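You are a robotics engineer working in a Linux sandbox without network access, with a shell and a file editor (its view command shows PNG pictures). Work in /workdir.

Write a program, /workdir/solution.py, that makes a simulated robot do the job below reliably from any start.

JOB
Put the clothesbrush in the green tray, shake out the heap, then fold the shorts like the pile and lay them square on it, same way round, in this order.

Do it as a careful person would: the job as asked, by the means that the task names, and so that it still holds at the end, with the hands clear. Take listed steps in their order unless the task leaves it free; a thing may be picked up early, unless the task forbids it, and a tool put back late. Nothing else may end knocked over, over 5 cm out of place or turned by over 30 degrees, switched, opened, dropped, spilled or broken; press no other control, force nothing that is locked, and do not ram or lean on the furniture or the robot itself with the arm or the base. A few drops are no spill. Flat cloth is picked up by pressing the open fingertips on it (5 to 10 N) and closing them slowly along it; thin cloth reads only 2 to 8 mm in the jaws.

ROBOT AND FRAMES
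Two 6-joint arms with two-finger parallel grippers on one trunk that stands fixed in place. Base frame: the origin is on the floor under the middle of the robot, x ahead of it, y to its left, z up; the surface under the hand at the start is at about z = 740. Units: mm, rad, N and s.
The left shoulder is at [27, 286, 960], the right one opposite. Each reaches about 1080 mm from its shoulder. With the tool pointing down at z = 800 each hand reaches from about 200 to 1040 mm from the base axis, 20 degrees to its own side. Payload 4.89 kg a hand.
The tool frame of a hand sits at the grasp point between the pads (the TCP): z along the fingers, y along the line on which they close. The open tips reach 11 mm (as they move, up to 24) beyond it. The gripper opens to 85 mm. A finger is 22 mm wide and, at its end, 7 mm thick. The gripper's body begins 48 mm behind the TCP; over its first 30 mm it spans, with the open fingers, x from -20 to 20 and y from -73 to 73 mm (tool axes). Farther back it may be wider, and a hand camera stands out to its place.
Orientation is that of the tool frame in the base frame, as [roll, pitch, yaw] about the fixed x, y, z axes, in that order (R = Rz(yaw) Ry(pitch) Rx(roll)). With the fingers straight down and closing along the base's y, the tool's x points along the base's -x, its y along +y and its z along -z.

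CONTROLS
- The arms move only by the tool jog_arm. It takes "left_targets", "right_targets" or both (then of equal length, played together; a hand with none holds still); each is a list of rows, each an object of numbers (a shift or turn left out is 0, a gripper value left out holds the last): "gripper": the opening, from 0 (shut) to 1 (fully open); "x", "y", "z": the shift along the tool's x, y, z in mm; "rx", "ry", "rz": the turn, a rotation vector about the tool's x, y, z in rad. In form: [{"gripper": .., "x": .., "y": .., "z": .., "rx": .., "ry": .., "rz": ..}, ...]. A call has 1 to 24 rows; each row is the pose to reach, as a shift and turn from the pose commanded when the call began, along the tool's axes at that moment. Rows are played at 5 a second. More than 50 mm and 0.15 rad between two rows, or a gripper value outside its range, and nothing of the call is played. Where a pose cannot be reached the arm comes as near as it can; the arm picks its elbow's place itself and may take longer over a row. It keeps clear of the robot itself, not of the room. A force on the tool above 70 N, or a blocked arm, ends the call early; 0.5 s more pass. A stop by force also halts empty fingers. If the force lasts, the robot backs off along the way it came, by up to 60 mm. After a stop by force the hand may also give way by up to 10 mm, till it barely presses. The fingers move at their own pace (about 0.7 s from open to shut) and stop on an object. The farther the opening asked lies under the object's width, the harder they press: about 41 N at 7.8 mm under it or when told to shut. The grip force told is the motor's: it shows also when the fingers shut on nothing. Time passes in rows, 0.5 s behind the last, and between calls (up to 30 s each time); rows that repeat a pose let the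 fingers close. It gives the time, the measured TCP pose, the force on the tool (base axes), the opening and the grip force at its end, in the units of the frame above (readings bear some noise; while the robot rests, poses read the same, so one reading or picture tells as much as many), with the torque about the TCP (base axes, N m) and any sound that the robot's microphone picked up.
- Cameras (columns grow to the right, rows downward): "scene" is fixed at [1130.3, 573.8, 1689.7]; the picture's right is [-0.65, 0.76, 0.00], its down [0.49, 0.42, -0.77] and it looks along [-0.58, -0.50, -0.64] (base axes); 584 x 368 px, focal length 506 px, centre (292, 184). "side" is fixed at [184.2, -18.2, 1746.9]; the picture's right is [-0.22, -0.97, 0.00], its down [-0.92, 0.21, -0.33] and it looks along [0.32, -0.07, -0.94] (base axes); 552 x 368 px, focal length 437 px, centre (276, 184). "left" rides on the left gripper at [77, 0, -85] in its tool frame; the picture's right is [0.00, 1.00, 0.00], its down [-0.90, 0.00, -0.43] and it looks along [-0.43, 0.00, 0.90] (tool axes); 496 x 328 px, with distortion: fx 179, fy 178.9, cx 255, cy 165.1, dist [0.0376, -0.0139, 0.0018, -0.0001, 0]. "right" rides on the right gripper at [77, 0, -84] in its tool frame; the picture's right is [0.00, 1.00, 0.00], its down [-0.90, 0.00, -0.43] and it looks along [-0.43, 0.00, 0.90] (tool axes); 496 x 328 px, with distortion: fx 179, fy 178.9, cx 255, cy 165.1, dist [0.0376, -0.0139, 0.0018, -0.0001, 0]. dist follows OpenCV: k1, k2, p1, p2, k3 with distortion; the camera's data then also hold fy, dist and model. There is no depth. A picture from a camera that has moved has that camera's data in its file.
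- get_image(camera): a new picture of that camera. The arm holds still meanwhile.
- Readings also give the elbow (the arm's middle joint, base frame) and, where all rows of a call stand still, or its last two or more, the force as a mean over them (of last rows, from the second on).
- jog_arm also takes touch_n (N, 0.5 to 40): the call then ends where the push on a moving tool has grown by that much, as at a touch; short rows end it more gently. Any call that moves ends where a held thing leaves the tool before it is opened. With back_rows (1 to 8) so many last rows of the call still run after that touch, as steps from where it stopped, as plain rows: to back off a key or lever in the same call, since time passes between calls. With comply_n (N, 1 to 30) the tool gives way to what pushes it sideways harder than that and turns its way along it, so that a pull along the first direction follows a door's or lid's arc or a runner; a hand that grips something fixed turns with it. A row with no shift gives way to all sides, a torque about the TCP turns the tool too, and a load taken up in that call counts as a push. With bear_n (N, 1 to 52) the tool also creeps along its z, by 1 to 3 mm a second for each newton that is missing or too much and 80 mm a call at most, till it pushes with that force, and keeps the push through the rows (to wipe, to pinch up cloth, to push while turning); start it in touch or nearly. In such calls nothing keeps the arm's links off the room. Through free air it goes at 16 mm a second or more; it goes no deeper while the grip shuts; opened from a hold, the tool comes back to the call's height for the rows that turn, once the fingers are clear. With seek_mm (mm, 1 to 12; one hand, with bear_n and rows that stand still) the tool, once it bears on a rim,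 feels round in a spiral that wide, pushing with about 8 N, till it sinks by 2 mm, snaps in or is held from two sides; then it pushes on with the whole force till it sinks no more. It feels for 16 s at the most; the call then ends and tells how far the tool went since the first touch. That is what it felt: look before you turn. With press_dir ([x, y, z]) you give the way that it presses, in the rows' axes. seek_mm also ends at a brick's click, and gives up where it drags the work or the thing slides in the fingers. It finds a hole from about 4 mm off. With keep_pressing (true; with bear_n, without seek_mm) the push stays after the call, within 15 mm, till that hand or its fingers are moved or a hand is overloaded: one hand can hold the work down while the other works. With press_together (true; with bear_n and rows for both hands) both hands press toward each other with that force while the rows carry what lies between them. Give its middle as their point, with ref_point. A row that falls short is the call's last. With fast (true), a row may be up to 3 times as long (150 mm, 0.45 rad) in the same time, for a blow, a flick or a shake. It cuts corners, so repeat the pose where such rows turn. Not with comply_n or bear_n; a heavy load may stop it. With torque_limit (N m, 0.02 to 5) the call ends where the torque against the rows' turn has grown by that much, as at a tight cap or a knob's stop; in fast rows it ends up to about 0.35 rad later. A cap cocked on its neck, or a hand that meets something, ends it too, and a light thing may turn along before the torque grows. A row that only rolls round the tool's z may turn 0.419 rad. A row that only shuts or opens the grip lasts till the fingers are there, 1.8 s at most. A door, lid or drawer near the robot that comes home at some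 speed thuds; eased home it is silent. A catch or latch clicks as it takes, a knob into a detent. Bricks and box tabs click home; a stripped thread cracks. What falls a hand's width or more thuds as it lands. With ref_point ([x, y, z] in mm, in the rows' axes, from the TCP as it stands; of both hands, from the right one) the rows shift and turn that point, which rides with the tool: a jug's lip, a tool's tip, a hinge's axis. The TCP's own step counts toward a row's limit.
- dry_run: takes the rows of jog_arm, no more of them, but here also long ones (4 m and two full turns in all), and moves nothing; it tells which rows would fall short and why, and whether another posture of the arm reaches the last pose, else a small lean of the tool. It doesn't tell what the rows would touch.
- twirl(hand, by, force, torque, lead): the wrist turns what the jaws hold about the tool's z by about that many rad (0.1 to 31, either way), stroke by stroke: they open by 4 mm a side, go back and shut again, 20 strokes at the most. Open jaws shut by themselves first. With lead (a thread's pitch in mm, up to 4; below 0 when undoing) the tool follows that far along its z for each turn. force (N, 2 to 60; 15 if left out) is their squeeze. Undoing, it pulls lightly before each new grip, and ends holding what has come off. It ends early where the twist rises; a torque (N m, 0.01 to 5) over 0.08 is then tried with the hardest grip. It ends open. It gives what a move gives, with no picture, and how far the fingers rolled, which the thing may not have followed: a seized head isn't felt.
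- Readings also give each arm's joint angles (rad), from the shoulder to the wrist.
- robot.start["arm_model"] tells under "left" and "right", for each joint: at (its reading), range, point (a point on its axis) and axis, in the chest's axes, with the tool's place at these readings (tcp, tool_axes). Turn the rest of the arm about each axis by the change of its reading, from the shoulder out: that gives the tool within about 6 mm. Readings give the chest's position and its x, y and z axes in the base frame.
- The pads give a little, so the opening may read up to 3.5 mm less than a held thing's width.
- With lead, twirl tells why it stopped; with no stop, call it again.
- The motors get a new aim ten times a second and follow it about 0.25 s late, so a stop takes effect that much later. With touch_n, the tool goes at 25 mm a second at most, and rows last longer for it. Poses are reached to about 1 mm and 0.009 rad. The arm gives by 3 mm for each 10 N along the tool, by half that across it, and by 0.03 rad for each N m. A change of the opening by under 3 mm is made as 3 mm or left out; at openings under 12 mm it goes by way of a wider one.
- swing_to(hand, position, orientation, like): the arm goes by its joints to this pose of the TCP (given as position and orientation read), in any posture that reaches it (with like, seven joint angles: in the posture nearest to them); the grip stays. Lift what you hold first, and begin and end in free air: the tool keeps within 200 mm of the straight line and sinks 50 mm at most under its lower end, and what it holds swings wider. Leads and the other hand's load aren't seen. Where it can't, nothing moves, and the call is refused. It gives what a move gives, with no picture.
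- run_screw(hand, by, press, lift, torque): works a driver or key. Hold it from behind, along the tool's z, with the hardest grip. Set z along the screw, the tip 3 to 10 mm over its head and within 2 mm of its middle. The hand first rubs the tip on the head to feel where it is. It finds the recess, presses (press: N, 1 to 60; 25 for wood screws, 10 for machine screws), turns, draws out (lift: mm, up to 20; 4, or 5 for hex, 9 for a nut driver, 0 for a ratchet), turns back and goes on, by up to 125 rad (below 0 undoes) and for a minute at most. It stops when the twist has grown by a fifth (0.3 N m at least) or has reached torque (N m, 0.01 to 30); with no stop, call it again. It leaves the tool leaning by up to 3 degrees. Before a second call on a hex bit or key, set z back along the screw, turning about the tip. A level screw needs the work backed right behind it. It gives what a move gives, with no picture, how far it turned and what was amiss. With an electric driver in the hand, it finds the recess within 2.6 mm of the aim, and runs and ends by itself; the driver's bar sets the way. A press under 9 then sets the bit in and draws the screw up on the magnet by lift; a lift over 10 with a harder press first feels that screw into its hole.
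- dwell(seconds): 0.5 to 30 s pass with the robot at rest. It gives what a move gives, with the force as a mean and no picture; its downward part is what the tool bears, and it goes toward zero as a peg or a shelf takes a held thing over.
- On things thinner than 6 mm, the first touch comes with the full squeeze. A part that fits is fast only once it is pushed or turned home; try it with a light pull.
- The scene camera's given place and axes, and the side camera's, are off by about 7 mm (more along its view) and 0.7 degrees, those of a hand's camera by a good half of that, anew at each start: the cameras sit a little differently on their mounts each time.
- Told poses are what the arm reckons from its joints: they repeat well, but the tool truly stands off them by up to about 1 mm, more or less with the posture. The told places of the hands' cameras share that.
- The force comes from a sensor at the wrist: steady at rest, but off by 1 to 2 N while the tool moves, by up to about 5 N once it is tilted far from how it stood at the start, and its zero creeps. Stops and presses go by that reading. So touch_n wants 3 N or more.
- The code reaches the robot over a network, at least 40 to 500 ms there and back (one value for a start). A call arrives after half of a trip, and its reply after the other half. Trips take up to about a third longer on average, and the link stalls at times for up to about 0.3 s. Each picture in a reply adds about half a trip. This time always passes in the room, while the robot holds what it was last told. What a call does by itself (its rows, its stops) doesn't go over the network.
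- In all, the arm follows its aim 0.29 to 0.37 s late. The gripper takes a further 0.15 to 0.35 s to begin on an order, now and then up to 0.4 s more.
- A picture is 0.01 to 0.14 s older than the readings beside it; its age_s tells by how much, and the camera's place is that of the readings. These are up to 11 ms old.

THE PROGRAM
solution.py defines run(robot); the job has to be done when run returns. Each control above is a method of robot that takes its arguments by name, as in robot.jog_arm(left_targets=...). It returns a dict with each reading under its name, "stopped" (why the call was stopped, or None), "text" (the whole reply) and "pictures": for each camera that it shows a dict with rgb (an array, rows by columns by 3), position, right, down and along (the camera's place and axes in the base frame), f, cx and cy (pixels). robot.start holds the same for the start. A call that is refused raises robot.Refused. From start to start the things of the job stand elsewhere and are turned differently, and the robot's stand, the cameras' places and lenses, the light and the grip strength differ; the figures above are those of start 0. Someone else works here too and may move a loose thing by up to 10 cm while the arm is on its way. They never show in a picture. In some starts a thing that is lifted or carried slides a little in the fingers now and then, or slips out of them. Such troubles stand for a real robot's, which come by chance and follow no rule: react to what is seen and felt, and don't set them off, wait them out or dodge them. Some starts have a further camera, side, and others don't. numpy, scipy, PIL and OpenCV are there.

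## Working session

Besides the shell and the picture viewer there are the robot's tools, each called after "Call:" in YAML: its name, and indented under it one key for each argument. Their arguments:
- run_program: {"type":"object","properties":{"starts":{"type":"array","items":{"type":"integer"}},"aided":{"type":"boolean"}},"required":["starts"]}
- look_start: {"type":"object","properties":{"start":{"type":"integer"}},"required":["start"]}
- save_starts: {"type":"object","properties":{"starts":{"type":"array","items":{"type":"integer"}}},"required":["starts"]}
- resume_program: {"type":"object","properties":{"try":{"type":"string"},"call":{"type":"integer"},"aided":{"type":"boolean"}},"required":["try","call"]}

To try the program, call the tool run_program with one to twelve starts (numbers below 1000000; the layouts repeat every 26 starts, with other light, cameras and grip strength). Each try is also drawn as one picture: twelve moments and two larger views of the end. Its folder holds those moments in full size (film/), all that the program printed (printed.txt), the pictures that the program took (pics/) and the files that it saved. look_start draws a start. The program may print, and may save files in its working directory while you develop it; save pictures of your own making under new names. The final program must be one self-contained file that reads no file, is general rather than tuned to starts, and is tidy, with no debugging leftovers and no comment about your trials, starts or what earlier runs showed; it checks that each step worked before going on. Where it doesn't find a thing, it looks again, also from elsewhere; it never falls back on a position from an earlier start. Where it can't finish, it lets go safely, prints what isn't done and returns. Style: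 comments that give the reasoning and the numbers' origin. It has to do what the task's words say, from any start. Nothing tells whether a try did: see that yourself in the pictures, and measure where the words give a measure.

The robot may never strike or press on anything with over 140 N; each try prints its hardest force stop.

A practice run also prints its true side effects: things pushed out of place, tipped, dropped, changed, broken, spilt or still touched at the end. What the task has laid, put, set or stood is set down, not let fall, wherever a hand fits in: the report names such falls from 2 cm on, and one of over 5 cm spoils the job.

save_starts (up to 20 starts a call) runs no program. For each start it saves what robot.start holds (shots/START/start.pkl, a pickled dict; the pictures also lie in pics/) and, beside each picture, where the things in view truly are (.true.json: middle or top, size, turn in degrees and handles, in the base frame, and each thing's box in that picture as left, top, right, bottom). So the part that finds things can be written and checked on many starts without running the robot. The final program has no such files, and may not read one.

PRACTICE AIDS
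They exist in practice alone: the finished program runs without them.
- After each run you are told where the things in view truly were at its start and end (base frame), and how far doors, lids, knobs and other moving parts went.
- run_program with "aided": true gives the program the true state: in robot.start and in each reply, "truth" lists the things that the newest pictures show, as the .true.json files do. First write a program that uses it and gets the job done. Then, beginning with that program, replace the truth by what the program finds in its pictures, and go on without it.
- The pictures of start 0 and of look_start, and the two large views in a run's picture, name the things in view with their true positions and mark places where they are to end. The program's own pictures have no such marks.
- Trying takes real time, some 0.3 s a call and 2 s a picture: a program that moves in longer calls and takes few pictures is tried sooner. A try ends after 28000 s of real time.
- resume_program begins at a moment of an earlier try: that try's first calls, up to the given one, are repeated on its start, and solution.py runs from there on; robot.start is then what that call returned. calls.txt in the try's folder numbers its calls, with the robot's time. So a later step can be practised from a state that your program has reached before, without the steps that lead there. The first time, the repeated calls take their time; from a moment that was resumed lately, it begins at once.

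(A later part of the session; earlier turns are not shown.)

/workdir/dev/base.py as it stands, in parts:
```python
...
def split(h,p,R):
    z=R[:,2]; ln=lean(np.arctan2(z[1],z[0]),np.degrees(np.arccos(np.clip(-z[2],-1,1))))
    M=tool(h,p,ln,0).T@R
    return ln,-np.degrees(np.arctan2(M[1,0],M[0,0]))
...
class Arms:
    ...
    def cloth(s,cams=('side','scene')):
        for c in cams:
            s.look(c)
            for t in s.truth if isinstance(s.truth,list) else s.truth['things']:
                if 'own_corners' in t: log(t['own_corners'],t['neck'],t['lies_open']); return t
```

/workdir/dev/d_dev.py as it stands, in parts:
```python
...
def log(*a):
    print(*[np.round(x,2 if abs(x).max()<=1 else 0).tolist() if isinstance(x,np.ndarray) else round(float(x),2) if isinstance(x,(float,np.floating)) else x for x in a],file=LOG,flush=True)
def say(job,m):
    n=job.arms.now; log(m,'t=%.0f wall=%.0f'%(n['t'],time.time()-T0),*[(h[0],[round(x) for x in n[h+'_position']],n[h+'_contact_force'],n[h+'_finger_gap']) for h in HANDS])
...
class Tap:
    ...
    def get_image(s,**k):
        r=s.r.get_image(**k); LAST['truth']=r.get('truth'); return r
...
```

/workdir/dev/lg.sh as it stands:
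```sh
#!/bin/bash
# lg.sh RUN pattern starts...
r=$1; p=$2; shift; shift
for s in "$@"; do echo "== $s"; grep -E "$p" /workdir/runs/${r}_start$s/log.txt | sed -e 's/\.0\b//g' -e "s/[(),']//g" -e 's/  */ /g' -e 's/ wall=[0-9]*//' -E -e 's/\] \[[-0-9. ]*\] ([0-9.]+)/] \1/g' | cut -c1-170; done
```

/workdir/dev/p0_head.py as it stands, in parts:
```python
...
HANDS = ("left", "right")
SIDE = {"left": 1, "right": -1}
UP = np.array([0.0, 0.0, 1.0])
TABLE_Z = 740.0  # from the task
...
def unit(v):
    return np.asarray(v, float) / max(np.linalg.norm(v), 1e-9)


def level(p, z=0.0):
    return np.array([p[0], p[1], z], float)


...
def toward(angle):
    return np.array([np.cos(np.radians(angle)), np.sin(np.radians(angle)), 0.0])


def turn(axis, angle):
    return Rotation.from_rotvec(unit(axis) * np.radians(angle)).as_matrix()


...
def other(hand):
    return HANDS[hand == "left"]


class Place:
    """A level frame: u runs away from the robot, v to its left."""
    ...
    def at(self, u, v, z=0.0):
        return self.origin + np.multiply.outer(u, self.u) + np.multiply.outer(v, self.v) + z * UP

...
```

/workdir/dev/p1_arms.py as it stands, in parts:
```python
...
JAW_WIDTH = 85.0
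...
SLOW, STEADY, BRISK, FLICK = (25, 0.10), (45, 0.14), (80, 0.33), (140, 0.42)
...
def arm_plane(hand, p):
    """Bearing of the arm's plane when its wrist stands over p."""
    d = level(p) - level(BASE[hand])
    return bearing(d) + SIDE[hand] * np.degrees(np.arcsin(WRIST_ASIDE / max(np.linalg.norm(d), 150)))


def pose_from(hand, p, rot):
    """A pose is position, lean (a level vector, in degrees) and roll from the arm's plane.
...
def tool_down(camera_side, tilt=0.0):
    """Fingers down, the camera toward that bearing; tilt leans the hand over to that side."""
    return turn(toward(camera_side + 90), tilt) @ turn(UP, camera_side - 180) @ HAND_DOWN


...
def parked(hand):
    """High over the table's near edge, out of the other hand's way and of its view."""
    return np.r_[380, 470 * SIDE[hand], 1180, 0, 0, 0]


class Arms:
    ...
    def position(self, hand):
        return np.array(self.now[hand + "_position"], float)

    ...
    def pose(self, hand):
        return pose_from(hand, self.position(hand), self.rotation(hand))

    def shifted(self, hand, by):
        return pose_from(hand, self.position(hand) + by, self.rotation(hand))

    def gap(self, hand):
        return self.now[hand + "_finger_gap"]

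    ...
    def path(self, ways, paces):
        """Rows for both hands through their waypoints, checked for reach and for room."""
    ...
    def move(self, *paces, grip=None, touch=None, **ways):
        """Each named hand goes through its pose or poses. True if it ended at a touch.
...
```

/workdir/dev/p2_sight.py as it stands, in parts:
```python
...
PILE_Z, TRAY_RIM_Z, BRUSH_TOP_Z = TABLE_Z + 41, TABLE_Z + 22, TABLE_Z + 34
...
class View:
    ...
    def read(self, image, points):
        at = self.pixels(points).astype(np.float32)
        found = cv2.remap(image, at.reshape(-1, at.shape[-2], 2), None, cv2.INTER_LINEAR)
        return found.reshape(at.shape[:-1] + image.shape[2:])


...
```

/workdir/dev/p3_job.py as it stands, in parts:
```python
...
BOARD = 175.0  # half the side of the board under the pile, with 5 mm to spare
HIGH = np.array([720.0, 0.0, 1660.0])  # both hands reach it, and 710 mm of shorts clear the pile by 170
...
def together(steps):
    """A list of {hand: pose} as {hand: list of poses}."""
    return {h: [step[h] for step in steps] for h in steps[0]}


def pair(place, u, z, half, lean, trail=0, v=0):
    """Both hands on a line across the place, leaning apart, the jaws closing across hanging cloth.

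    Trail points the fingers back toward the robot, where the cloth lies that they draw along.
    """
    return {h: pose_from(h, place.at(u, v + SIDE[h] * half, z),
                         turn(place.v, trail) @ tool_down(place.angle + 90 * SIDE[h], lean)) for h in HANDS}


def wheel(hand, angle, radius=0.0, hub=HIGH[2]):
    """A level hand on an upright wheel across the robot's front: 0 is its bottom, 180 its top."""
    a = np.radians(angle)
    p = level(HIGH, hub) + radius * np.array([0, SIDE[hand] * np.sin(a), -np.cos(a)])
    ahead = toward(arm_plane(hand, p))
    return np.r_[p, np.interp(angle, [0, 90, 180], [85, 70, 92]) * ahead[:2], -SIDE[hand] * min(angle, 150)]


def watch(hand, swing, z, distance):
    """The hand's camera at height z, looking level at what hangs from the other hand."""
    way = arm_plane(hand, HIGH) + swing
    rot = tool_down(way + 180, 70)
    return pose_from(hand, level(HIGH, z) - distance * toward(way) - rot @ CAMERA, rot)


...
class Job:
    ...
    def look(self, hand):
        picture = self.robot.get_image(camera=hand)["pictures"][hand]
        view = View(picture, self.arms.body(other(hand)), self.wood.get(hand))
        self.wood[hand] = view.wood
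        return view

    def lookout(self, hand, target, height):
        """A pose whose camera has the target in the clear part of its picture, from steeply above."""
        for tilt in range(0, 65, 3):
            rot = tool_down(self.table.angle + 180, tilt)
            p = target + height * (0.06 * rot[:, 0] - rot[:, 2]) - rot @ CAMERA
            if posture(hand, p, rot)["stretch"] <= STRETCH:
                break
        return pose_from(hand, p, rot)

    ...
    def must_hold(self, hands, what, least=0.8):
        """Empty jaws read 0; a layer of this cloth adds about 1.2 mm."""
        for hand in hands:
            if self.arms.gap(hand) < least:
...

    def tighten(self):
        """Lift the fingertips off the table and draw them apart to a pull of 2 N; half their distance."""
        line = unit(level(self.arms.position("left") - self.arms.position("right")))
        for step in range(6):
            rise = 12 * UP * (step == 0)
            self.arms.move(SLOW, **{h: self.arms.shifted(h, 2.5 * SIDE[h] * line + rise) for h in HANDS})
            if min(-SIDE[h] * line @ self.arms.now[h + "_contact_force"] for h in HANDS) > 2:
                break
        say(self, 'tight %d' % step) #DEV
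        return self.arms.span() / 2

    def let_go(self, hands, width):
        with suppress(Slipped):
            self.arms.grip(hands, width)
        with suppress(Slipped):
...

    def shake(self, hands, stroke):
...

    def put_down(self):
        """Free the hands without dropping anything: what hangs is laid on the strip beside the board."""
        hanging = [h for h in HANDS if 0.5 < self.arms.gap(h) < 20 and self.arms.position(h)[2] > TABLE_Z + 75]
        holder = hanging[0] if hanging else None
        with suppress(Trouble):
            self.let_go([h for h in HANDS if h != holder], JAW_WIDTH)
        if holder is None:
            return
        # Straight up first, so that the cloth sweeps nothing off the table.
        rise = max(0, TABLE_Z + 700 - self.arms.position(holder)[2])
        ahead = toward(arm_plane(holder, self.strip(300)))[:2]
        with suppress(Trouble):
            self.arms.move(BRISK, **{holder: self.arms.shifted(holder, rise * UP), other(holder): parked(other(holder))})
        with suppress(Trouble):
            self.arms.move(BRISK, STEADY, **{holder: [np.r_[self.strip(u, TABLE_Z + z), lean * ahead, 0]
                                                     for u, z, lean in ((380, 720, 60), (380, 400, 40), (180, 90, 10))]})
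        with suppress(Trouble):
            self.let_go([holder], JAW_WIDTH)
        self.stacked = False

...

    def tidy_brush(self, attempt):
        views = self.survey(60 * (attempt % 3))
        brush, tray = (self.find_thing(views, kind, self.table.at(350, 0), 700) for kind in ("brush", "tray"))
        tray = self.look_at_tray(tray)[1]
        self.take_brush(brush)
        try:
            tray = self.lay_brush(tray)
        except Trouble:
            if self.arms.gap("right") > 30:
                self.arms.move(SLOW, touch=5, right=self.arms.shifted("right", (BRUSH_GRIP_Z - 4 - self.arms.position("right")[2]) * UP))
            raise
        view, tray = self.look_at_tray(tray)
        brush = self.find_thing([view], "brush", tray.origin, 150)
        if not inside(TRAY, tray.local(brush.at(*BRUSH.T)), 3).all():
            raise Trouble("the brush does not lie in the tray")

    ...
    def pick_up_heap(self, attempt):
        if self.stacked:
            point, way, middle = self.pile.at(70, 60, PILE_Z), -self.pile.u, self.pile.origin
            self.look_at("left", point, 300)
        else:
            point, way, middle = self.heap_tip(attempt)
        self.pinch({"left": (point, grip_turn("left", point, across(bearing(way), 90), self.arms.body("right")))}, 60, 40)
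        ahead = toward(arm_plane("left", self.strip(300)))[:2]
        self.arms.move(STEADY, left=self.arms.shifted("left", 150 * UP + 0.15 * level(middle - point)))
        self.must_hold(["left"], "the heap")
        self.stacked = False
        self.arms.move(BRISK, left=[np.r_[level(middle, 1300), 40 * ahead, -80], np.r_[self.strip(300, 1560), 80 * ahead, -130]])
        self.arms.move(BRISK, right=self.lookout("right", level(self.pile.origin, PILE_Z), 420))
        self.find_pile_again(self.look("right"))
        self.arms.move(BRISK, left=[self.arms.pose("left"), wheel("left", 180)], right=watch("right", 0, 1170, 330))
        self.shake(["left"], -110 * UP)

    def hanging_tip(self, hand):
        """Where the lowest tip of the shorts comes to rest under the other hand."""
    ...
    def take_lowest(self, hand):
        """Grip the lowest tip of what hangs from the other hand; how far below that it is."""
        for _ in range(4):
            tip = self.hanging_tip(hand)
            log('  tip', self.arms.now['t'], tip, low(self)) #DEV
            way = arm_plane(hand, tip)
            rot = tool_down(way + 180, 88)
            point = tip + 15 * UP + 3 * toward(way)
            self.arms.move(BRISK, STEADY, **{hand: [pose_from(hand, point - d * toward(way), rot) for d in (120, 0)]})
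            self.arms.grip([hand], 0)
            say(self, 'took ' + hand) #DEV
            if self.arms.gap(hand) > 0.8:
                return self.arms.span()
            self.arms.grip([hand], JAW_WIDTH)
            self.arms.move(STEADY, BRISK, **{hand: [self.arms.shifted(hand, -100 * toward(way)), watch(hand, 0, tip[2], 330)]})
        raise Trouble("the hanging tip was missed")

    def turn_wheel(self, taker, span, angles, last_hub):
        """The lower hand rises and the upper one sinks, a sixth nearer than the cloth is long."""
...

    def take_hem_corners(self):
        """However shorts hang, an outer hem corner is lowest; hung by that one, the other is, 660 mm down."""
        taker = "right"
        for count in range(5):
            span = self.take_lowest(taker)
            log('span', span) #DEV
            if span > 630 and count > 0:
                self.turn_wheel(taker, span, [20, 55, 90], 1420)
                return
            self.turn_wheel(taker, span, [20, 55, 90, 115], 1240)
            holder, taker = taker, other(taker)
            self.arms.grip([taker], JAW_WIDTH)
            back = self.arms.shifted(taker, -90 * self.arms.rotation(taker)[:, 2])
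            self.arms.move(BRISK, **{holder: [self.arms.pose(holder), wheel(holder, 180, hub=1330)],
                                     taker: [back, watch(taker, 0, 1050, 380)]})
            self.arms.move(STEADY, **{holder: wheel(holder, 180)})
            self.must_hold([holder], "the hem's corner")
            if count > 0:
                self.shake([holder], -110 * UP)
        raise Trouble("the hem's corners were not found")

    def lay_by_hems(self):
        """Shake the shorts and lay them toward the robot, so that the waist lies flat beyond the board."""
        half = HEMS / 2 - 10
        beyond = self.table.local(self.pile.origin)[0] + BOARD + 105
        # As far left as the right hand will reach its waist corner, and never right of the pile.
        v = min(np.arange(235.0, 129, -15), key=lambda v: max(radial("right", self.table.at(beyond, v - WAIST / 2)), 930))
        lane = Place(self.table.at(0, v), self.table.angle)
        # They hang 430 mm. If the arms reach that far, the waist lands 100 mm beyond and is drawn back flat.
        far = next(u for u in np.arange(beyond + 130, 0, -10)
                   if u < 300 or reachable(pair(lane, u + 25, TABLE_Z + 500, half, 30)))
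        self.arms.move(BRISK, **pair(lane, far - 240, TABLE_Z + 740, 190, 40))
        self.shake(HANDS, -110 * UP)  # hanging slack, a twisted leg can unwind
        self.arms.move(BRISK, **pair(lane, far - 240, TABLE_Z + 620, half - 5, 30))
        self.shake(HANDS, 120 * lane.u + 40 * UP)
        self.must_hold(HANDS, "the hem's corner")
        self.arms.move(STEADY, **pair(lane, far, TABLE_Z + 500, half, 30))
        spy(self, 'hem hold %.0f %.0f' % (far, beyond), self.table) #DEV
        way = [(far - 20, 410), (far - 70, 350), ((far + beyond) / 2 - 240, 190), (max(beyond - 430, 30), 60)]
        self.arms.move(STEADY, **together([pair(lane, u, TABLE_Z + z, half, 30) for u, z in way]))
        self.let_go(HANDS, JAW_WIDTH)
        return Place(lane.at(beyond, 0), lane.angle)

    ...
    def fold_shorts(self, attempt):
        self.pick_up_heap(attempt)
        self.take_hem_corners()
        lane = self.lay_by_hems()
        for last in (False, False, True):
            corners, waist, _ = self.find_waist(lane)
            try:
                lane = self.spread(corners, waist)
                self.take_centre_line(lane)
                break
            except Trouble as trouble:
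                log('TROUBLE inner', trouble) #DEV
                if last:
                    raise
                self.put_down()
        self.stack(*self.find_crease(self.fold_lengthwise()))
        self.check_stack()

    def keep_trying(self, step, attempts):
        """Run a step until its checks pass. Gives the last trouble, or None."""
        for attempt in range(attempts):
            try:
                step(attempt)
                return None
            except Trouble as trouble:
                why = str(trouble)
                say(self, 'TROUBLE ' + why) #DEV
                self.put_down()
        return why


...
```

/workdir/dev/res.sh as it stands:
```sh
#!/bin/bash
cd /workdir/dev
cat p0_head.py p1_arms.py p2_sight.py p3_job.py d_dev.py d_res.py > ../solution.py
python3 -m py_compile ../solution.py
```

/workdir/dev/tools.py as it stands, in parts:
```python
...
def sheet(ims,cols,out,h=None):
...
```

View /workdir/v/a.png

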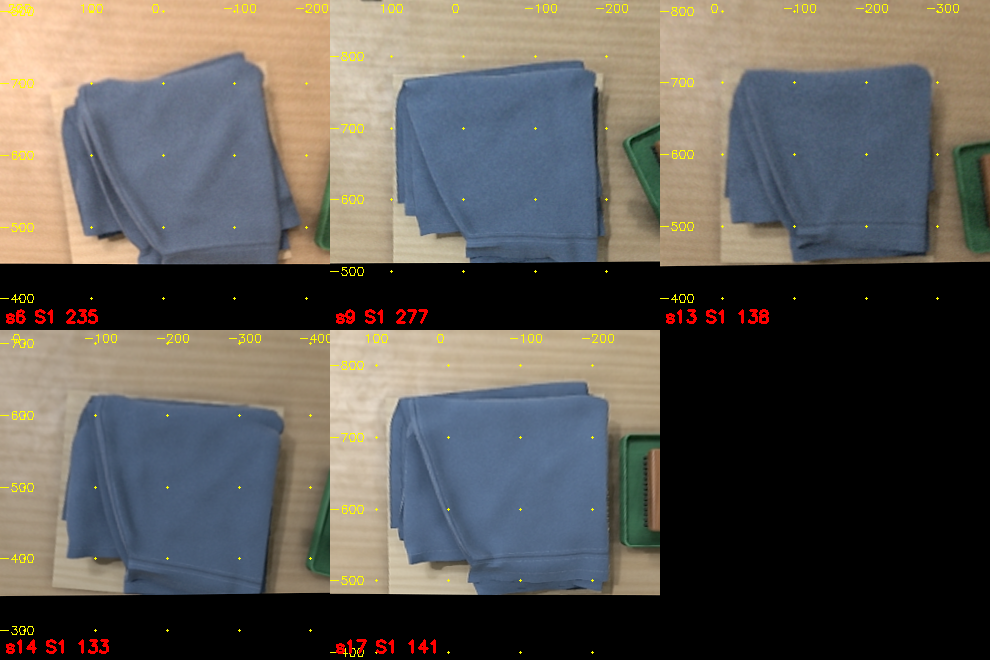

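View /workdir/runs/026_start14/film.png

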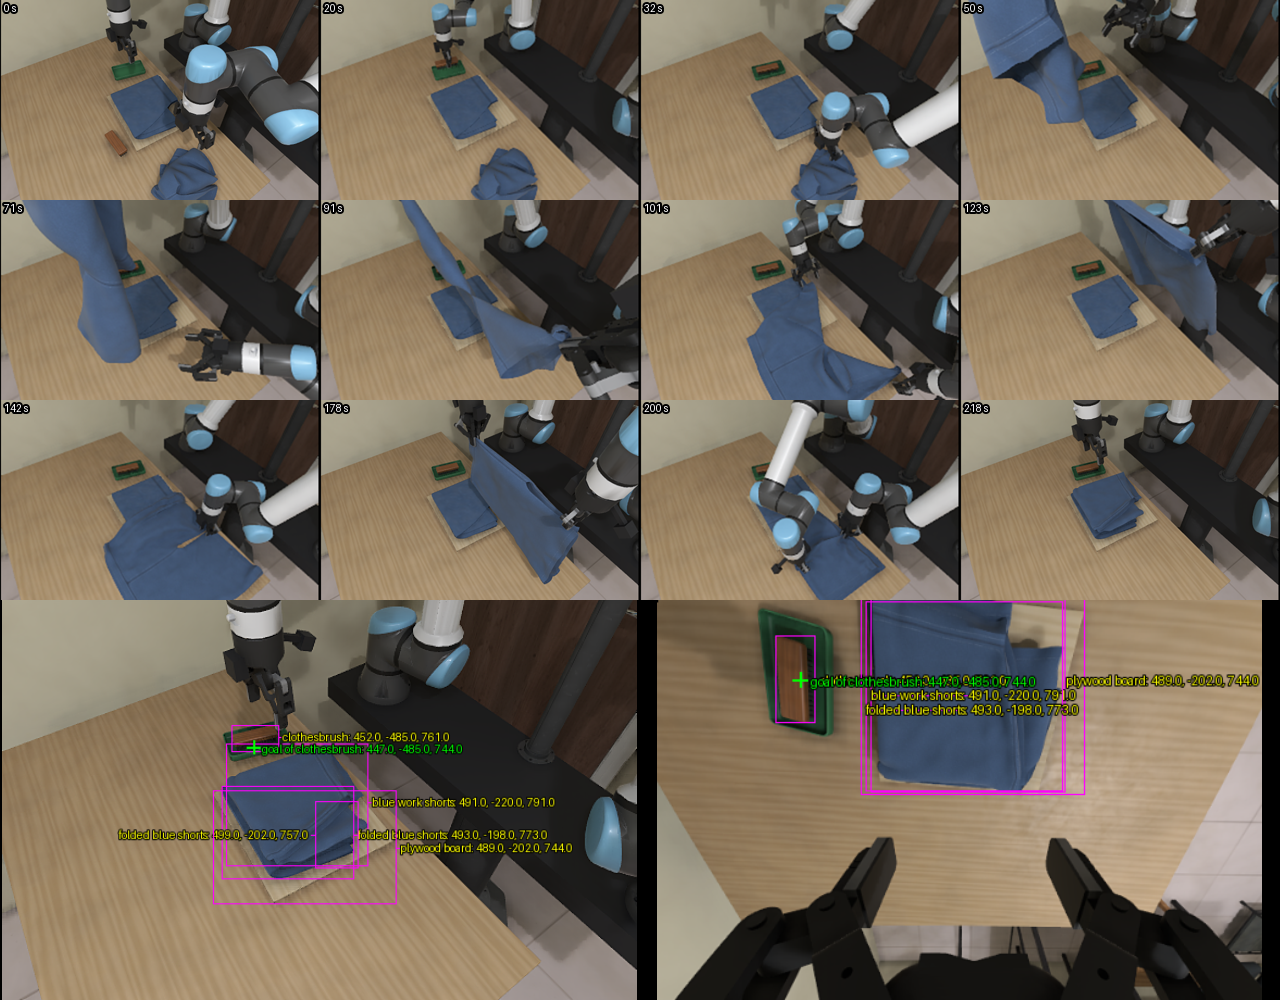

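```bash
cd /workdir/dev; ./lg.sh 026 'took|tip |span|hem hold|TROUBLE|stopped' 0 2 | cut -c1-150; head -c 600 ../runs/026_start2/calls.txt; echo; awk 'NR>=62 && NR<=84' ../runs/026_start2/calls.txt | cut -c1-100; cat seq.py
```

```text
== 0
stopped: stopped in row 3 right hand: the force on the tool changed by as much as was asked; the commanded pose now l
heap tip [425 88 752] [0.73 0.68 0]
 tip 69.5 [739 22 1123] true 1 [748 32 1119]
took right t=79 l [721 0 1660] 4 r [742 22 1138] 2.9
span 522.79
 tip 98.5 [799 46 994] true 0 [811 74 984]
took left t=104 l [802 45 1009] 2.4 r [721 0 1660] 2.9
span 658.31
hem hold 591 461 t=120 l [892 385 1240] 2.4 r [888 -187 1240] 2.9
stopped: stopped in row 1 left hand: the force on the tool changed by as much as was asked; the commanded pose now li
TROUBLE inner the waist does not lie open
TROUBLE the waist does not lie open t=183 l [586 106 1215] 85.1 r [380 -470 1181] 85.1
heap tip [411 329 752] [0.63 -0.78 0]
 tip 226.2 [744 86 1150] true 1 [738 85 1142]
took right t=232 l [720 0 1660] 4 r [747 88 1165] 6.7
span 503.71
 tip 252 [640 -29 982] true 0 [622 -27 973]
took left t=259 l [643 -30 997] 1.6 r [722 -1 1660] 5.6
span 668.56
hem hold 597 467 t=274 l [898 384 1238] 1.6 r [893 -186 1239] 6.4
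TROUBLE the shorts are not in view t=286 l [574 102 1216] 85.1 r [382 -471 1179] 85.1
== 2
stopped: stopped in row 3 right hand: the force on the tool changed by as much as was asked; the commanded pose now l
heap tip [573 32 752] [0.7 0.71 0]
 tip 64 [793 7 1111] true 1 [804 4 1104]
took right t=70 l [719 0 1661] 5.1 r [797 8 1127] 2.4
span 539.67
 tip 88.1 [815 28 982] true 0 [804 41 971]
took left t=95 l [818 28 997] 27.3 r [720 1 1660] 2.4
span 670.45
hem hold 585 475 t=111 l [1028 340 1238] 2.4 r [1031 -229 1239] 2.4
TROUBLE inner the left hand cannot reach [1167. 168. 850.]
TROUBLE the waist does not lie open t=128 l [703 54 1217] 85.3 r [380 -470 1180] 85.3
heap tip [625 147 752] [0.97 0.26 0]
 tip 171 [766 -70 1108] true 1 [779 -75 1102]
took right t=176 l [720 0 1660] 2.4 r [769 -68 1123] 2.4
span 543.49
 tip 192.3 [712 -7 1027] true 3 [735 -34 1020]
took left t=199 l [714 -8 1042] 1.6 r [721 0 1660] 2.4
span 618.27
 tip 220.8 [701 -83 1015] true 1 [700 -84 1008]
took right t=229 l [718 -1 1661] 1.6 r [704 -82 1029] 2.7
span 636.7
hem hold 586 496 t=244 l [1029 347 1239] 1.6 r [1030 -222 1237] 2.7
TROUBLE the waist does not lie open t=257 l [725 61 1216] 85.3 r [379 -469 1180] 85.3
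1 2.1 s jog_arm
2 2.4 s get_image
3 2.7 s get_image
4 8.1 s jog_arm
5 8.4 s get_image
6 11.2 s jog_arm
7 11.4 s get_image
8 12.7 s jog_arm
9 15.5 s jog_arm
10 17.7 s jog_arm
11 22.5 s jog_arm
12 22.8 s get_image
13 23.1 s get_image
14 26.3 s jog_arm
15 27.8 s jog_arm
16 29.4 s jog_arm
17 31.1 s jog_arm
18 31.3 s get_image
19 34.1 s jog_arm
20 34.3 s get_image
21 37.4 s jog_arm
22 44.3 s jog_arm
23 46.0 s jog_arm
24 49.0 s jog_arm
25 51.4 s jog_arm
26 51.6 s get_image
27 54.4 s jog_arm
28 57.4 s jog_arm
29 57.7 s get_image
30 59.4 s jog_arm
31 59.6 s get_image
32 60.0 s get_image
33 62.0 s jog_
62 116.3 s jog_arm
63 118.5 s jog_arm
64 120.0 s jog_arm
65 122.8 s jog_arm
66 123.0 s get_image
67 124.4 s jog_arm
68 125.9 s jog_arm
69 127.5 s jog_arm
70 127.7 s get_image
71 129.0 s jog_arm
72 130.6 s jog_arm
73 132.3 s jog_arm
74 132.5 s get_image
75 135.4 s jog_arm
76 149.4 s jog_arm
77 151.2 s jog_arm
78 155.2 s jog_arm
79 157.7 s jog_arm
80 158.0 s get_image
81 160.8 s jog_arm
82 163.9 s jog_arm
83 164.1 s get_image
84 165.8 s jog_arm
import sys,os,glob
from tools import *
# seq.py folder[:i,j]... raw pictures (not 000), negative indices allowed; prefix o = ortho
ims=[]; H=int(os.environ.get('H',330))
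for a in sys.argv[1:]:
    n=a.split(':')[0]; d=f'../runs/{n}/pics/'
    fs=[f for f in sorted(glob.glob(d+'*.png')) if '/000_' not in f]
    for i in a.split(':')[1].split(',') if ':' in a else map(str,range(len(fs))):
        k=int(i.lstrip('o'))
        if not -len(fs)<=k<len(fs): continue
        f=fs[k]; p=load(f)
        if i[0]=='o':
            R=float(os.environ.get('R',300)); al=p['along']-.3*p['down']; c=p['position']+al*(745-p['position'][2])/al[2]
            im=og(p,float(os.environ.get('Z',750)),c[0]-R,c[0]+R,c[1]-R,c[1]+R,2*R/H)
        else: im=cv2.imread(f)
        im=np.uint8(255*(im/255.)**.8); cv2.putText(im,n.replace('_start',' s')+' '+os.path.basename(f)[:-4],(5,im.shape[0]-8),0,.5,(0,0,255),1); ims.append(im)
sheet(ims,int(os.environ.get('C',4)),'../v/a.png',h=H)
```

```bash
cd /workdir/dev; awk 'NR>=52 && NR<=62' ../runs/026_start2/calls.txt | tr '\n' ';'; ls ../runs/026_start2/pics | grep png | tr '\n' ' ' | cut -c1-700; echo;  ls ../runs/026_start0/pics | grep png | tr '\n' ' ' | cut -c1-900; grep -n ' 1[12][0-9]\.' ../runs/026_start0/calls.txt | tr '\n' ';'
```

```text
52 88.3 s get_image;53 91.2 s jog_arm;54 94.9 s jog_arm;55 97.7 s jog_arm;56 100.4 s jog_arm;57 103.5 s jog_arm;58 105.0 s jog_arm;59 108.7 s jog_arm;60 111.0 s jog_arm;61 111.2 s get_image;62 116.3 s jog_arm;000_left.png 000_right.png 000_scene.png 000_side.png 002_left.png 003_right.png 006_right.png 008_right.png 015_right.png 016_right.png 022_right.png 025_left.png 033_right.png 037_right.png 039_right.png 040_right.png 042_right.png 045_right.png 054_left.png 057_left.png 058_left.png 059_left.png 060_left.png 063_left.png 065_left.png 078_scene.png 084_left.png 089_left.png 093_left.png 102_right.png 105_right.png 107_right.png 109_right.png 110_right.png 112_right.png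 114_right.png 123_left.png 125_left.png 127_left.png 129_left.png 139_right.png 141_right.png 142_right.png 144_right.png 146_right.png 157_scene.png 162_left.png 

000_left.png 000_right.png 000_scene.png 000_side.png 002_left.png 003_right.png 006_right.png 008_right.png 015_right.png 016_right.png 022_right.png 025_left.png 033_right.png 037_right.png 039_right.png 040_right.png 043_right.png 045_right.png 056_left.png 058_left.png 059_left.png 060_left.png 061_left.png 062_left.png 063_left.png 066_left.png 068_left.png 081_scene.png 087_left.png 097_scene.png 103_left.png 107_left.png 112_left.png 119_right.png 123_right.png 125_right.png 126_right.png 127_right.png 129_right.png 131_right.png 140_left.png 142_left.png 143_left.png 144_left.png 145_left.png 146_left.png 148_left.png 150_left.png 161_scene.png 166_left.png 
59:59 112.8 s jog_arm;60:60 114.4 s jog_arm;61:61 117.3 s jog_arm;62:62 120.4 s jog_arm;63:63 120.8 s get_image;64:64 125.7 s jog_arm;65:65 129.9 s jog_arm;
```

```bash
cd /workdir/dev; cat > raw.py <<'E'
import sys,os,glob
from tools import *
# raw.py folder:num,num ... raw pictures by number
ims=[]
for a in sys.argv[1:]:
    n,ks=a.split(':'); r,s=n.split('_')
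    for k in ks.split(','):
        f=glob.glob(f'../runs/{r}_start{s}/pics/{int(k):03d}_*.png')[0]; im=np.uint8(255*(cv2.imread(f)/255.)**.7)
        cv2.putText(im,n+' '+os.path.basename(f)[:-4],(5,15),0,.5,(0,0,255),1); ims.append(im)
sheet(ims,int(os.environ.get('C',3)),'../v/a.png',h=int(os.environ.get('H',280)))
E
python3 raw.py 026_2:78,84,89,93,123,162 026_0:161,166,148
```

```text
(no output)
```

View /workdir/v/a.png

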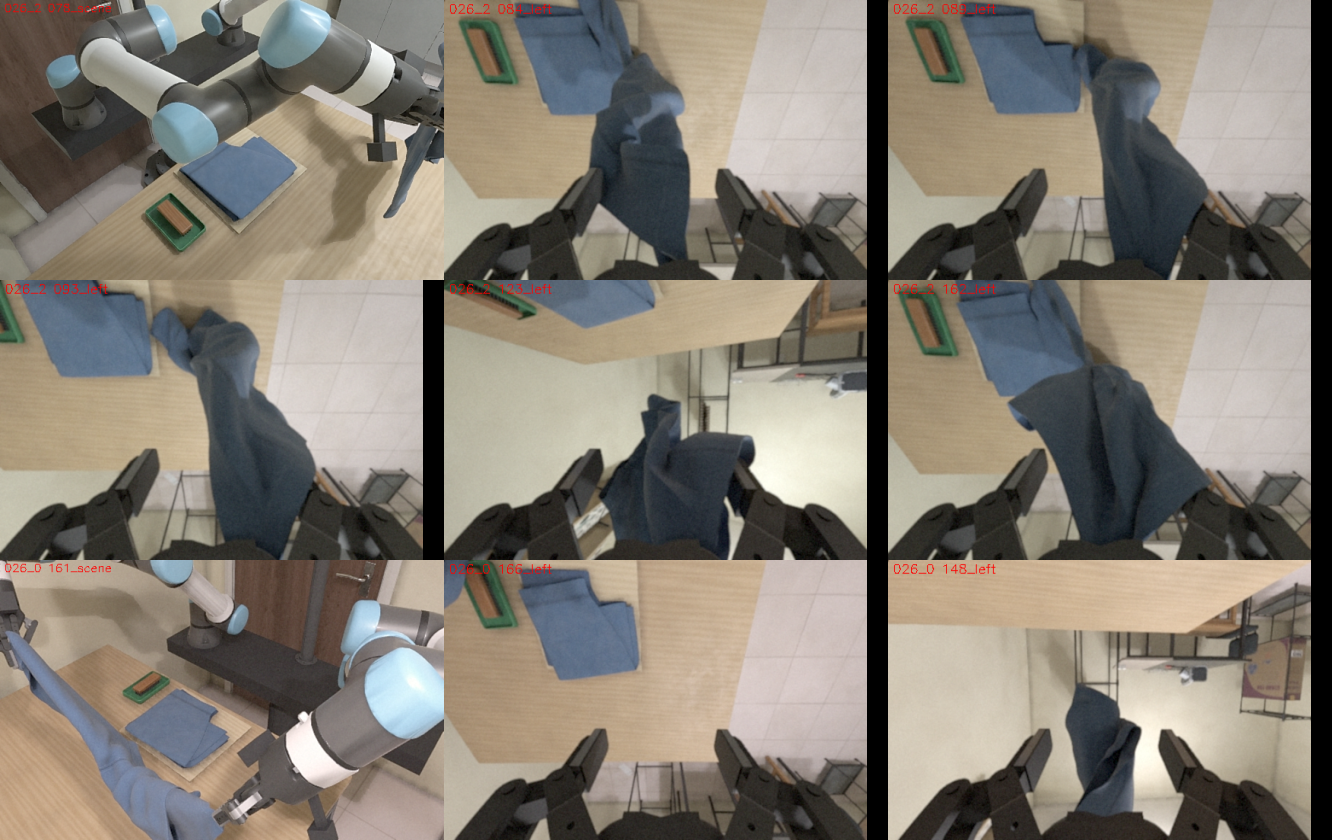

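```bash
cd /workdir/dev; cp p3_job.py old_p3_026.py; ./lg.sh 026 '!!|TROUBLE|stopped|took|heap' 1 | cut -c1-200 | head -12; grep -n ' 1[01][0-9]\.\| 9[0-9]\.' ../runs/026_start1/calls.txt | tr '\n' ';'; echo; grep -m1 '^pile' ../runs/026_start2/log.txt; cat fake_eyes.py
```

```text
== 1
stopped: stopped in row 3 right hand: the force on the tool changed by as much as was asked; the commanded pose now l
heap tip [714 434 752] [-0.75 -0.66 0]
took right t=62 l [718 -1 1660] 6.8 r [807 46 1124] 2.1
took left t=85 l [777 14 988] 0 r [720 2 1660] 1.5
took left t=99 l [758 27 984] 1.1 r [719 2 1660] 1.5
stopped: stopped in row 7 left hand: the held thing left the tool; the commanded pose is now the measured one
TROUBLE stopped in row 7 left hand: the held thing left the tool; the commanded pose is now the measured one t=101 l [720 255 1304] 0 r [720 -255 1492] 1.5
heap tip [866 -174 752] [-0.85 0.52 0]
took right t=154 l [720 -1 1660] 4.4 r [708 -20 1110] 3.2
took left t=178 l [743 6 995] 4 r [720 1 1660] 3.2
stopped: stopped in row 2 right hand: the force on the tool changed by as much as was asked; the commanded pose now l
60:60 90.2 s jog_arm;61:61 90.3 s get_image;62:62 90.4 s get_image;63:63 92.2 s jog_arm;64:64 92.2 s get_image;65:65 93.6 s jog_arm;66:66 93.6 s get_image;67:67 95.9 s jog_arm;68:68 99.2 s jog_arm;69:69 101.1 s jog_arm;70:70 102.8 s jog_arm;71:71 104.2 s jog_arm;72:72 106.7 s jog_arm;73:73 109.7 s jog_arm;74:74 111.0 s jog_arm;75:75 113.9 s jog_arm;76:76 114.0 s get_image;77:77 117.1 s jog_arm;
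pile [639.0, -181.0, 0.0] -3.79 0.77 table [445.0, -168.0, 0.0] 0.21 510.0
CUR={}
X0={0:(300,400),1:(300,500),2:(450,350),3:(300,450),4:(350,350),5:(400,400),6:(400,500),7:(450,550),8:(300,550),9:(450,500),10:(450,350),11:(350,450),12:(300,400),13:(400,400),14:(300,350),15:(400,550),16:(400,350),17:(450,500),19:(300,400),20:(450,400),21:(350,450),22:(350,400),23:(400,400),24:(300,350),25:(300,500)}
HALF = np.array([(0, 0), (275, 0), (475, 30), (475, 300), (275, 272), (200, 265), (100, 225), (45, 195), (0, 195)], float) - (275, 0)
Job.look=lambda s,h:None
def find(views,kind,outline,z,near,*a):
    T=CUR['r'].T; t=T.get({'cloth':'folded blue shorts','tray':'green tray','brush':'clothesbrush'}[kind],{'centre':[860,-300],'yaw':130})
    if kind=='brush' and a[0]==150: t=dict(T.get('green tray',{'centre':[860,-300],'yaw':130})); t['yaw']-=90
    return Place(t['centre'],t['yaw']-(0 if kind=='brush' else 90)),.8
contrast=lambda *a:1
judge_stack=lambda *a:(np.zeros(4),0)
Job.leg_gap=lambda s,view,waist:(waist.at(-430,0,TABLE_Z),40+20*(CUR['n']%2))
Job.must_hold=lambda *a:None
def find_table(views,pile):
    if CUR['n']==18: return Place(pile.at(-180,0),42),520.
    x,y=X0[CUR['n']]; return Place([x,pile.origin[1]],0),y-pile.origin[1]
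def cloth_patch(views,near,radius,z,allowed):
    import inspect; f=inspect.stack()[1]; job=f.frame.f_locals['self']; L=f.frame.f_locals
    def poly(place,o):
        g=place.at(*np.mgrid[-700:700:3,-700:700:3],z); return g[inside(np.array(o,float),place.local(g))]
    if f.function=='heap_tip': return poly(Place(job.strip(300),job.table.angle),[(-150,-100),(100,-100),(170,0),(100,100),(-150,100)])
    if f.function=='find_waist': return poly(L['near'],[(0,-195),(0,195),(-45,195),(-300,295),(-300,-295),(-45,-195)])
    return poly(L['near'],HALF)

def lowest_tip(views,place,depths,heights):
    if len(depths)>1: CUR['k']+=1
    rng=np.random.default_rng(CUR['n']*10+CUR['k']); k=CUR['k']-(len(depths)>1)
    return np.r_[HIGH[:2]+rng.uniform(-70,70,2),HIGH[2]-(rng.uniform(330,700) if k==0 else 710)]
_grip=Arms.grip
def grip(s,hands,w):
    _grip(s,hands,w)
    if w==25: s.now['right_finger_gap']=40
Arms.grip=grip
def log(*a):
    if os.environ.get('V') and isinstance(a[0],str) and a[0].startswith(os.environ['V']): print('  ',a[0],a[1:3] if not a[0].startswith('hem') else '')
    if isinstance(a[0],str) and a[0].startswith('Traceback'): print([l.split(', in ')[1] for l in a[0].split('\n') if ', in ' in l][2:],a[0].split('\n')[-2])
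    if isinstance(a[0],str) and a[0].startswith('TROUBLE'):
        import traceback; print('  ',a[:2],[l.split(', in ')[1] for l in traceback.format_exc().split('\n') if ', in ' in l][1:])
```

```bash
cd /workdir/dev; python3 - <<'E'
import re
s=open('p3_job.py').read()
def rep(a,b,n=1):
    global s
    assert s.count(a)>=1,a
    s=s.replace(a,b) if n==0 else s.replace(a,b,n)
def meth(name,new):
    global s
    m=re.search(r'\n    def %s\(.*?(?=\n\n    def |\n\n    # ----|\n\n\ndef )'%name,s,re.S); assert m,name
    s=s[:m.start()]+'\n'+new.rstrip('\n')+s[m.end():]
rep('''def pair(place, u, z, half, lean, trail=0, v=0):
    """Both hands on a line across the place, leaning apart, the jaws closing across hanging cloth.

    Trail points the fingers back toward the robot, where the cloth lies that they draw along.
    """
    return {h: pose_from(h, place.at(u, v + SIDE[h] * half, z),
                         turn(place.v, trail) @ tool_down(place.angle + 90 * SIDE[h], lean)) for h in HANDS}
''','''def pair(place, u, z, half, lean, trail=0, v=0, camera=90):
    """Both hands on a line across the place, leaning apart, the cameras that far round from ahead.

    Trail points the fingers back toward the robot, where the cloth lies that they draw along.
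    """
    return {h: pose_from(h, place.at(u, v + SIDE[h] * half, z), turn(place.v, trail) @ turn(place.u, -SIDE[h] * lean)
                         @ tool_down(place.angle + camera * SIDE[h])) for h in HANDS}
''')
rep('(0.06 * rot[:, 0]','(0.15 * rot[:, 0]')
meth('tighten','''    def tighten(self):
        """Lift the fingertips off the table and draw them apart to a pull of 2 N; half their distance."""
        line = unit(level(self.arms.position("left") - self.arms.position("right")))
        for step in range(6):
            rise = 12 * UP * (step == 0)
            self.arms.move(SLOW, **{h: self.arms.shifted(h, 2.5 * SIDE[h] * line + rise) for h in HANDS})
            pull = min(-SIDE[h] * line @ self.arms.now[h + "_contact_force"] for h in HANDS)
            log('  pull', pull, self.arms.span()) #DEV
            if pull > (2 if step else 4):  # at first the sensors' offsets alone can show 2 N
                break
        say(self, 'tight %d' % step) #DEV
        return self.arms.span() / 2
''')
meth('put_down','''    def holder(self):
        """The hand that has the firmer hold of the shorts, if any. The other one lets go."""
        holding = [h for h in HANDS if 0.8 < self.arms.gap(h) < 20]
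        holder = max(holding, key=self.arms.gap, default=None)
        with suppress(Trouble):
            self.let_go([h for h in HANDS if h != holder], JAW_WIDTH)
        return holder

    def hang_from(self, hand):
        """Straight up first, so that the cloth sweeps nothing off the table; the other hand watches."""
        here = self.arms.position(hand)
        ahead = toward(arm_plane(hand, here))[:2]
        above = np.r_[here[:2], 1300, 40 * ahead, -80 * SIDE[hand]] if here[2] < 1300 else self.arms.pose(hand)
        self.arms.move(BRISK, **{hand: [above, wheel(hand, 180)],
                                 other(hand): [parked(other(hand)), watch(other(hand), 0, 1170, 330)]})
        self.must_hold([hand], "the shorts")
        self.stacked = False

    def put_down(self):
        """Free the hands without dropping anything: what hangs is laid beyond the board's left corner."""
        hand = self.holder()
        if hand is None:
            return
        self.hang_from(hand)
        spot = self.table.at(400, BOARD + 40)
        ahead = toward(arm_plane(hand, spot))[:2]
        self.arms.move(BRISK, STEADY, **{hand: [np.r_[spot[:2], TABLE_Z + z, lean * ahead, 0] for z, lean in ((720, 70), (110, 30))],
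                                         other(hand): parked(other(hand))})
        self.let_go([hand], JAW_WIDTH)
''')
rep('''            rot = tool_down(way + 180, 88)
            point = tip + 15 * UP + 3 * toward(way)''','''            # Cloth that gets between the knuckles jams there: stay shallow, the palm lower than the pads.
            rot = tool_down(way + 180, 98)
            point = tip + 14 * UP - 6 * toward(way)''')
rep('if self.arms.gap(hand) > 0.8:\n                return self.arms.span()','if 1.4 < self.arms.gap(hand) < 5.5:  # two to four layers\n                return self.arms.span()')
rep('''        for _ in range(4):
            tip = self.hanging_tip(hand)''','''        for _ in range(5):
            tip = self.hanging_tip(hand)''')
rep('def take_hem_corners(self):','def take_hem_corners(self, taker):')
rep('''        taker = "right"
        for count in range(5):''','''        self.shake([other(taker)], -110 * UP)
        for count in range(6):''')
rep('span > 630','span > 648')
rep('''watch("right", 0, 1170, 330))
        self.shake(["left"], -110 * UP)''','''watch("right", 0, 1170, 330))
        return "left"''')
rep('''((far + beyond) / 2 - 240, 190), (max(beyond - 430, 30), 60)]
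        self.arms.move(STEADY, **together([pair(lane, u, TABLE_Z + z, half, 30) for u, z in way]))
''','''((far + beyond) / 2 - 235, 200), (max(beyond - 410, 40), 60)]
        steps = [pair(lane, u, TABLE_Z + z, half, 30) for u, z in way]
        steps[-1]["right"][2] += PILE_Z - TABLE_Z  # its leg lies on the pile
        self.arms.move(STEADY, **together(steps))
''')
rep('''        self.pick_up_heap(attempt)
        self.take_hem_corners()
''','''        holder = self.holder()
        if holder:
            self.hang_from(holder)
        self.take_hem_corners(other(holder or self.pick_up_heap(attempt)))
''')
rep('''                if last:
                    raise
                self.put_down()''','''                if last or max(self.arms.position(h)[2] for h in HANDS if self.arms.gap(h) < 20) > TABLE_Z + 75:
                    raise
                self.let_go(HANDS, JAW_WIDTH)''')
rep('if last or max(self.arms.position(h)[2] for h in HANDS if self.arms.gap(h) < 20) > TABLE_Z + 75:','if last or any(self.arms.gap(h) < 20 and self.arms.position(h)[2] > TABLE_Z + 75 for h in HANDS):')
rep('''                say(self, 'TROUBLE ' + why) #DEV
                self.put_down()
''','''                say(self, 'TROUBLE ' + why) #DEV
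''')
rep('''    def tidy_brush(self, attempt):
''','''    def tidy_brush(self, attempt):
        if attempt:
            self.let_go(["right"], JAW_WIDTH)
''')
open('p3_job.py','w').write(s)
E
cat > d_res.py <<'E'

def variant(r): return 0
def variants(k): return {}
def restore(job,line):
    import re
    x=[float(v) for v in re.findall(r'-?\d+\.?\d*',line)]
    job.pile=Place(x[0:2],x[3]); job.table=Place(x[5:7],x[8]); job.left_edge=x[9]
def script(job):
  try:
    restore(job,'pile [639.0, -181.0, 0.0] -3.79 0.77 table [445.0, -168.0, 0.0] 0.21 510.0')
    job.wood['left']=job.look('left').wood; job.look('right')
    A=job.arms
    job.must_hold=lambda *a:None
    job.hang_from('left')
    span=job.take_lowest('right'); log(span)
    job.turn_wheel('right', span, [20, 55, 90], 1420)
    lane=Place(HIGH,0)
    A.move(BRISK,**pair(lane,-60,1420,250,65)); say(job,'apart'); job.look('left')
    for n in (6,10,14,20):
        try: t=A.move(SLOW,touch=n,**pair(lane,-60,1420,420,65))
        except Trouble as e: log(e); t=False
        say(job,'pull %d %s'%(n,t)); job.look('left')
        if not t: break
    job.robot.get_image(camera='scene')
  except Exception:
    import traceback; log(traceback.format_exc())
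E
./res.sh
```

```text
(no output)
```

Call:
resume_program:
  try: "026_start2"
  call: 66
  aided: true

```text
start 2: the program ran to its end; ended at 171 s after 35 calls; force stops 0; side effects: work shorts is still touched; picture: runs/027_start2/film.png
truly, at the start (base frame, mm): clothesbrush middle [863.0, -130.0, 757.0], turned 89.0 degrees; brush tray top [617.0, -463.0, 744.0], turned 87.0 degrees; blue work shorts middle [712.0, 147.0, 773.0], its own corners (two of the hem, then the upper outer ends) [[664.0, 126.0, 742.0], [777.0, 117.0, 741.0], [766.0, 112.0, 769.0], [721.0, 84.0, 742.0]], the middle of its top edge [805.0, 159.0, 788.0], 21% lying open; folded blue shorts middle [641.0, -182.0, 773.0], turned 88.0 degrees; folded blue shorts middle [649.0, -184.0, 757.0], turned 85.0 degrees; green tray middle [617.0, -463.0, 751.0], turned 87.0 degrees; plywood board middle [637.0, -187.0, 744.0], turned 86.0 degrees
truly, at the end (base frame, mm): clothesbrush middle [614.0, -461.0, 761.0], turned -2.0 degrees; brush tray top [617.0, -463.0, 744.0], turned 87.0 degrees; blue work shorts middle [649.0, -388.0, 1076.0], its own corners (two of the hem, then the upper outer ends) [[608.0, -301.0, 783.0], [695.0, -395.0, 1374.0], [699.0, -269.0, 1067.0], [677.0, -480.0, 838.0]], the middle of its top edge [724.0, -384.0, 965.0], 13% lying open
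```

```bash
cd /workdir/dev; cat ../runs/027_start2/log.txt | cut -c1-170; C=4 H=220 python3 seq.py 027_start2:-8,-7,-6,-5,-4,-3,-2,-1
```

```text
variant 0
  tip 135.9 [685.0, -25.0, 1036.0] true 1 [713.0, -19.0, 1027.0]
took right t=141 wall=438 ('l', [719, 1, 1660], [1.3, 3.0, -3.9], 85.3) ('r', [679, -28, 1049], [1.2, -1.0, -2.1], 0.0)
  tip 151.7 [694.0, -12.0, 1036.0] true 1 [707.0, -18.0, 1028.0]
took right t=157 wall=486 ('l', [719, 1, 1660], [1.5, 2.9, -4.3], 85.3) ('r', [689, -14, 1050], [0.9, -1.1, -1.8], 2.7)
610.74
apart t=162 wall=507 ('l', [660, 250, 1421], [0.9, -2.7, -1.3], 85.3) ('r', [660, -250, 1420], [0.9, 1.2, -1.9], 2.7)
pull 6 False t=170 wall=533 ('l', [660, 419, 1420], [0.8, -1.7, -1.4], 85.3) ('r', [659, -421, 1419], [1.0, 0.9, -2.5], 2.7)
```

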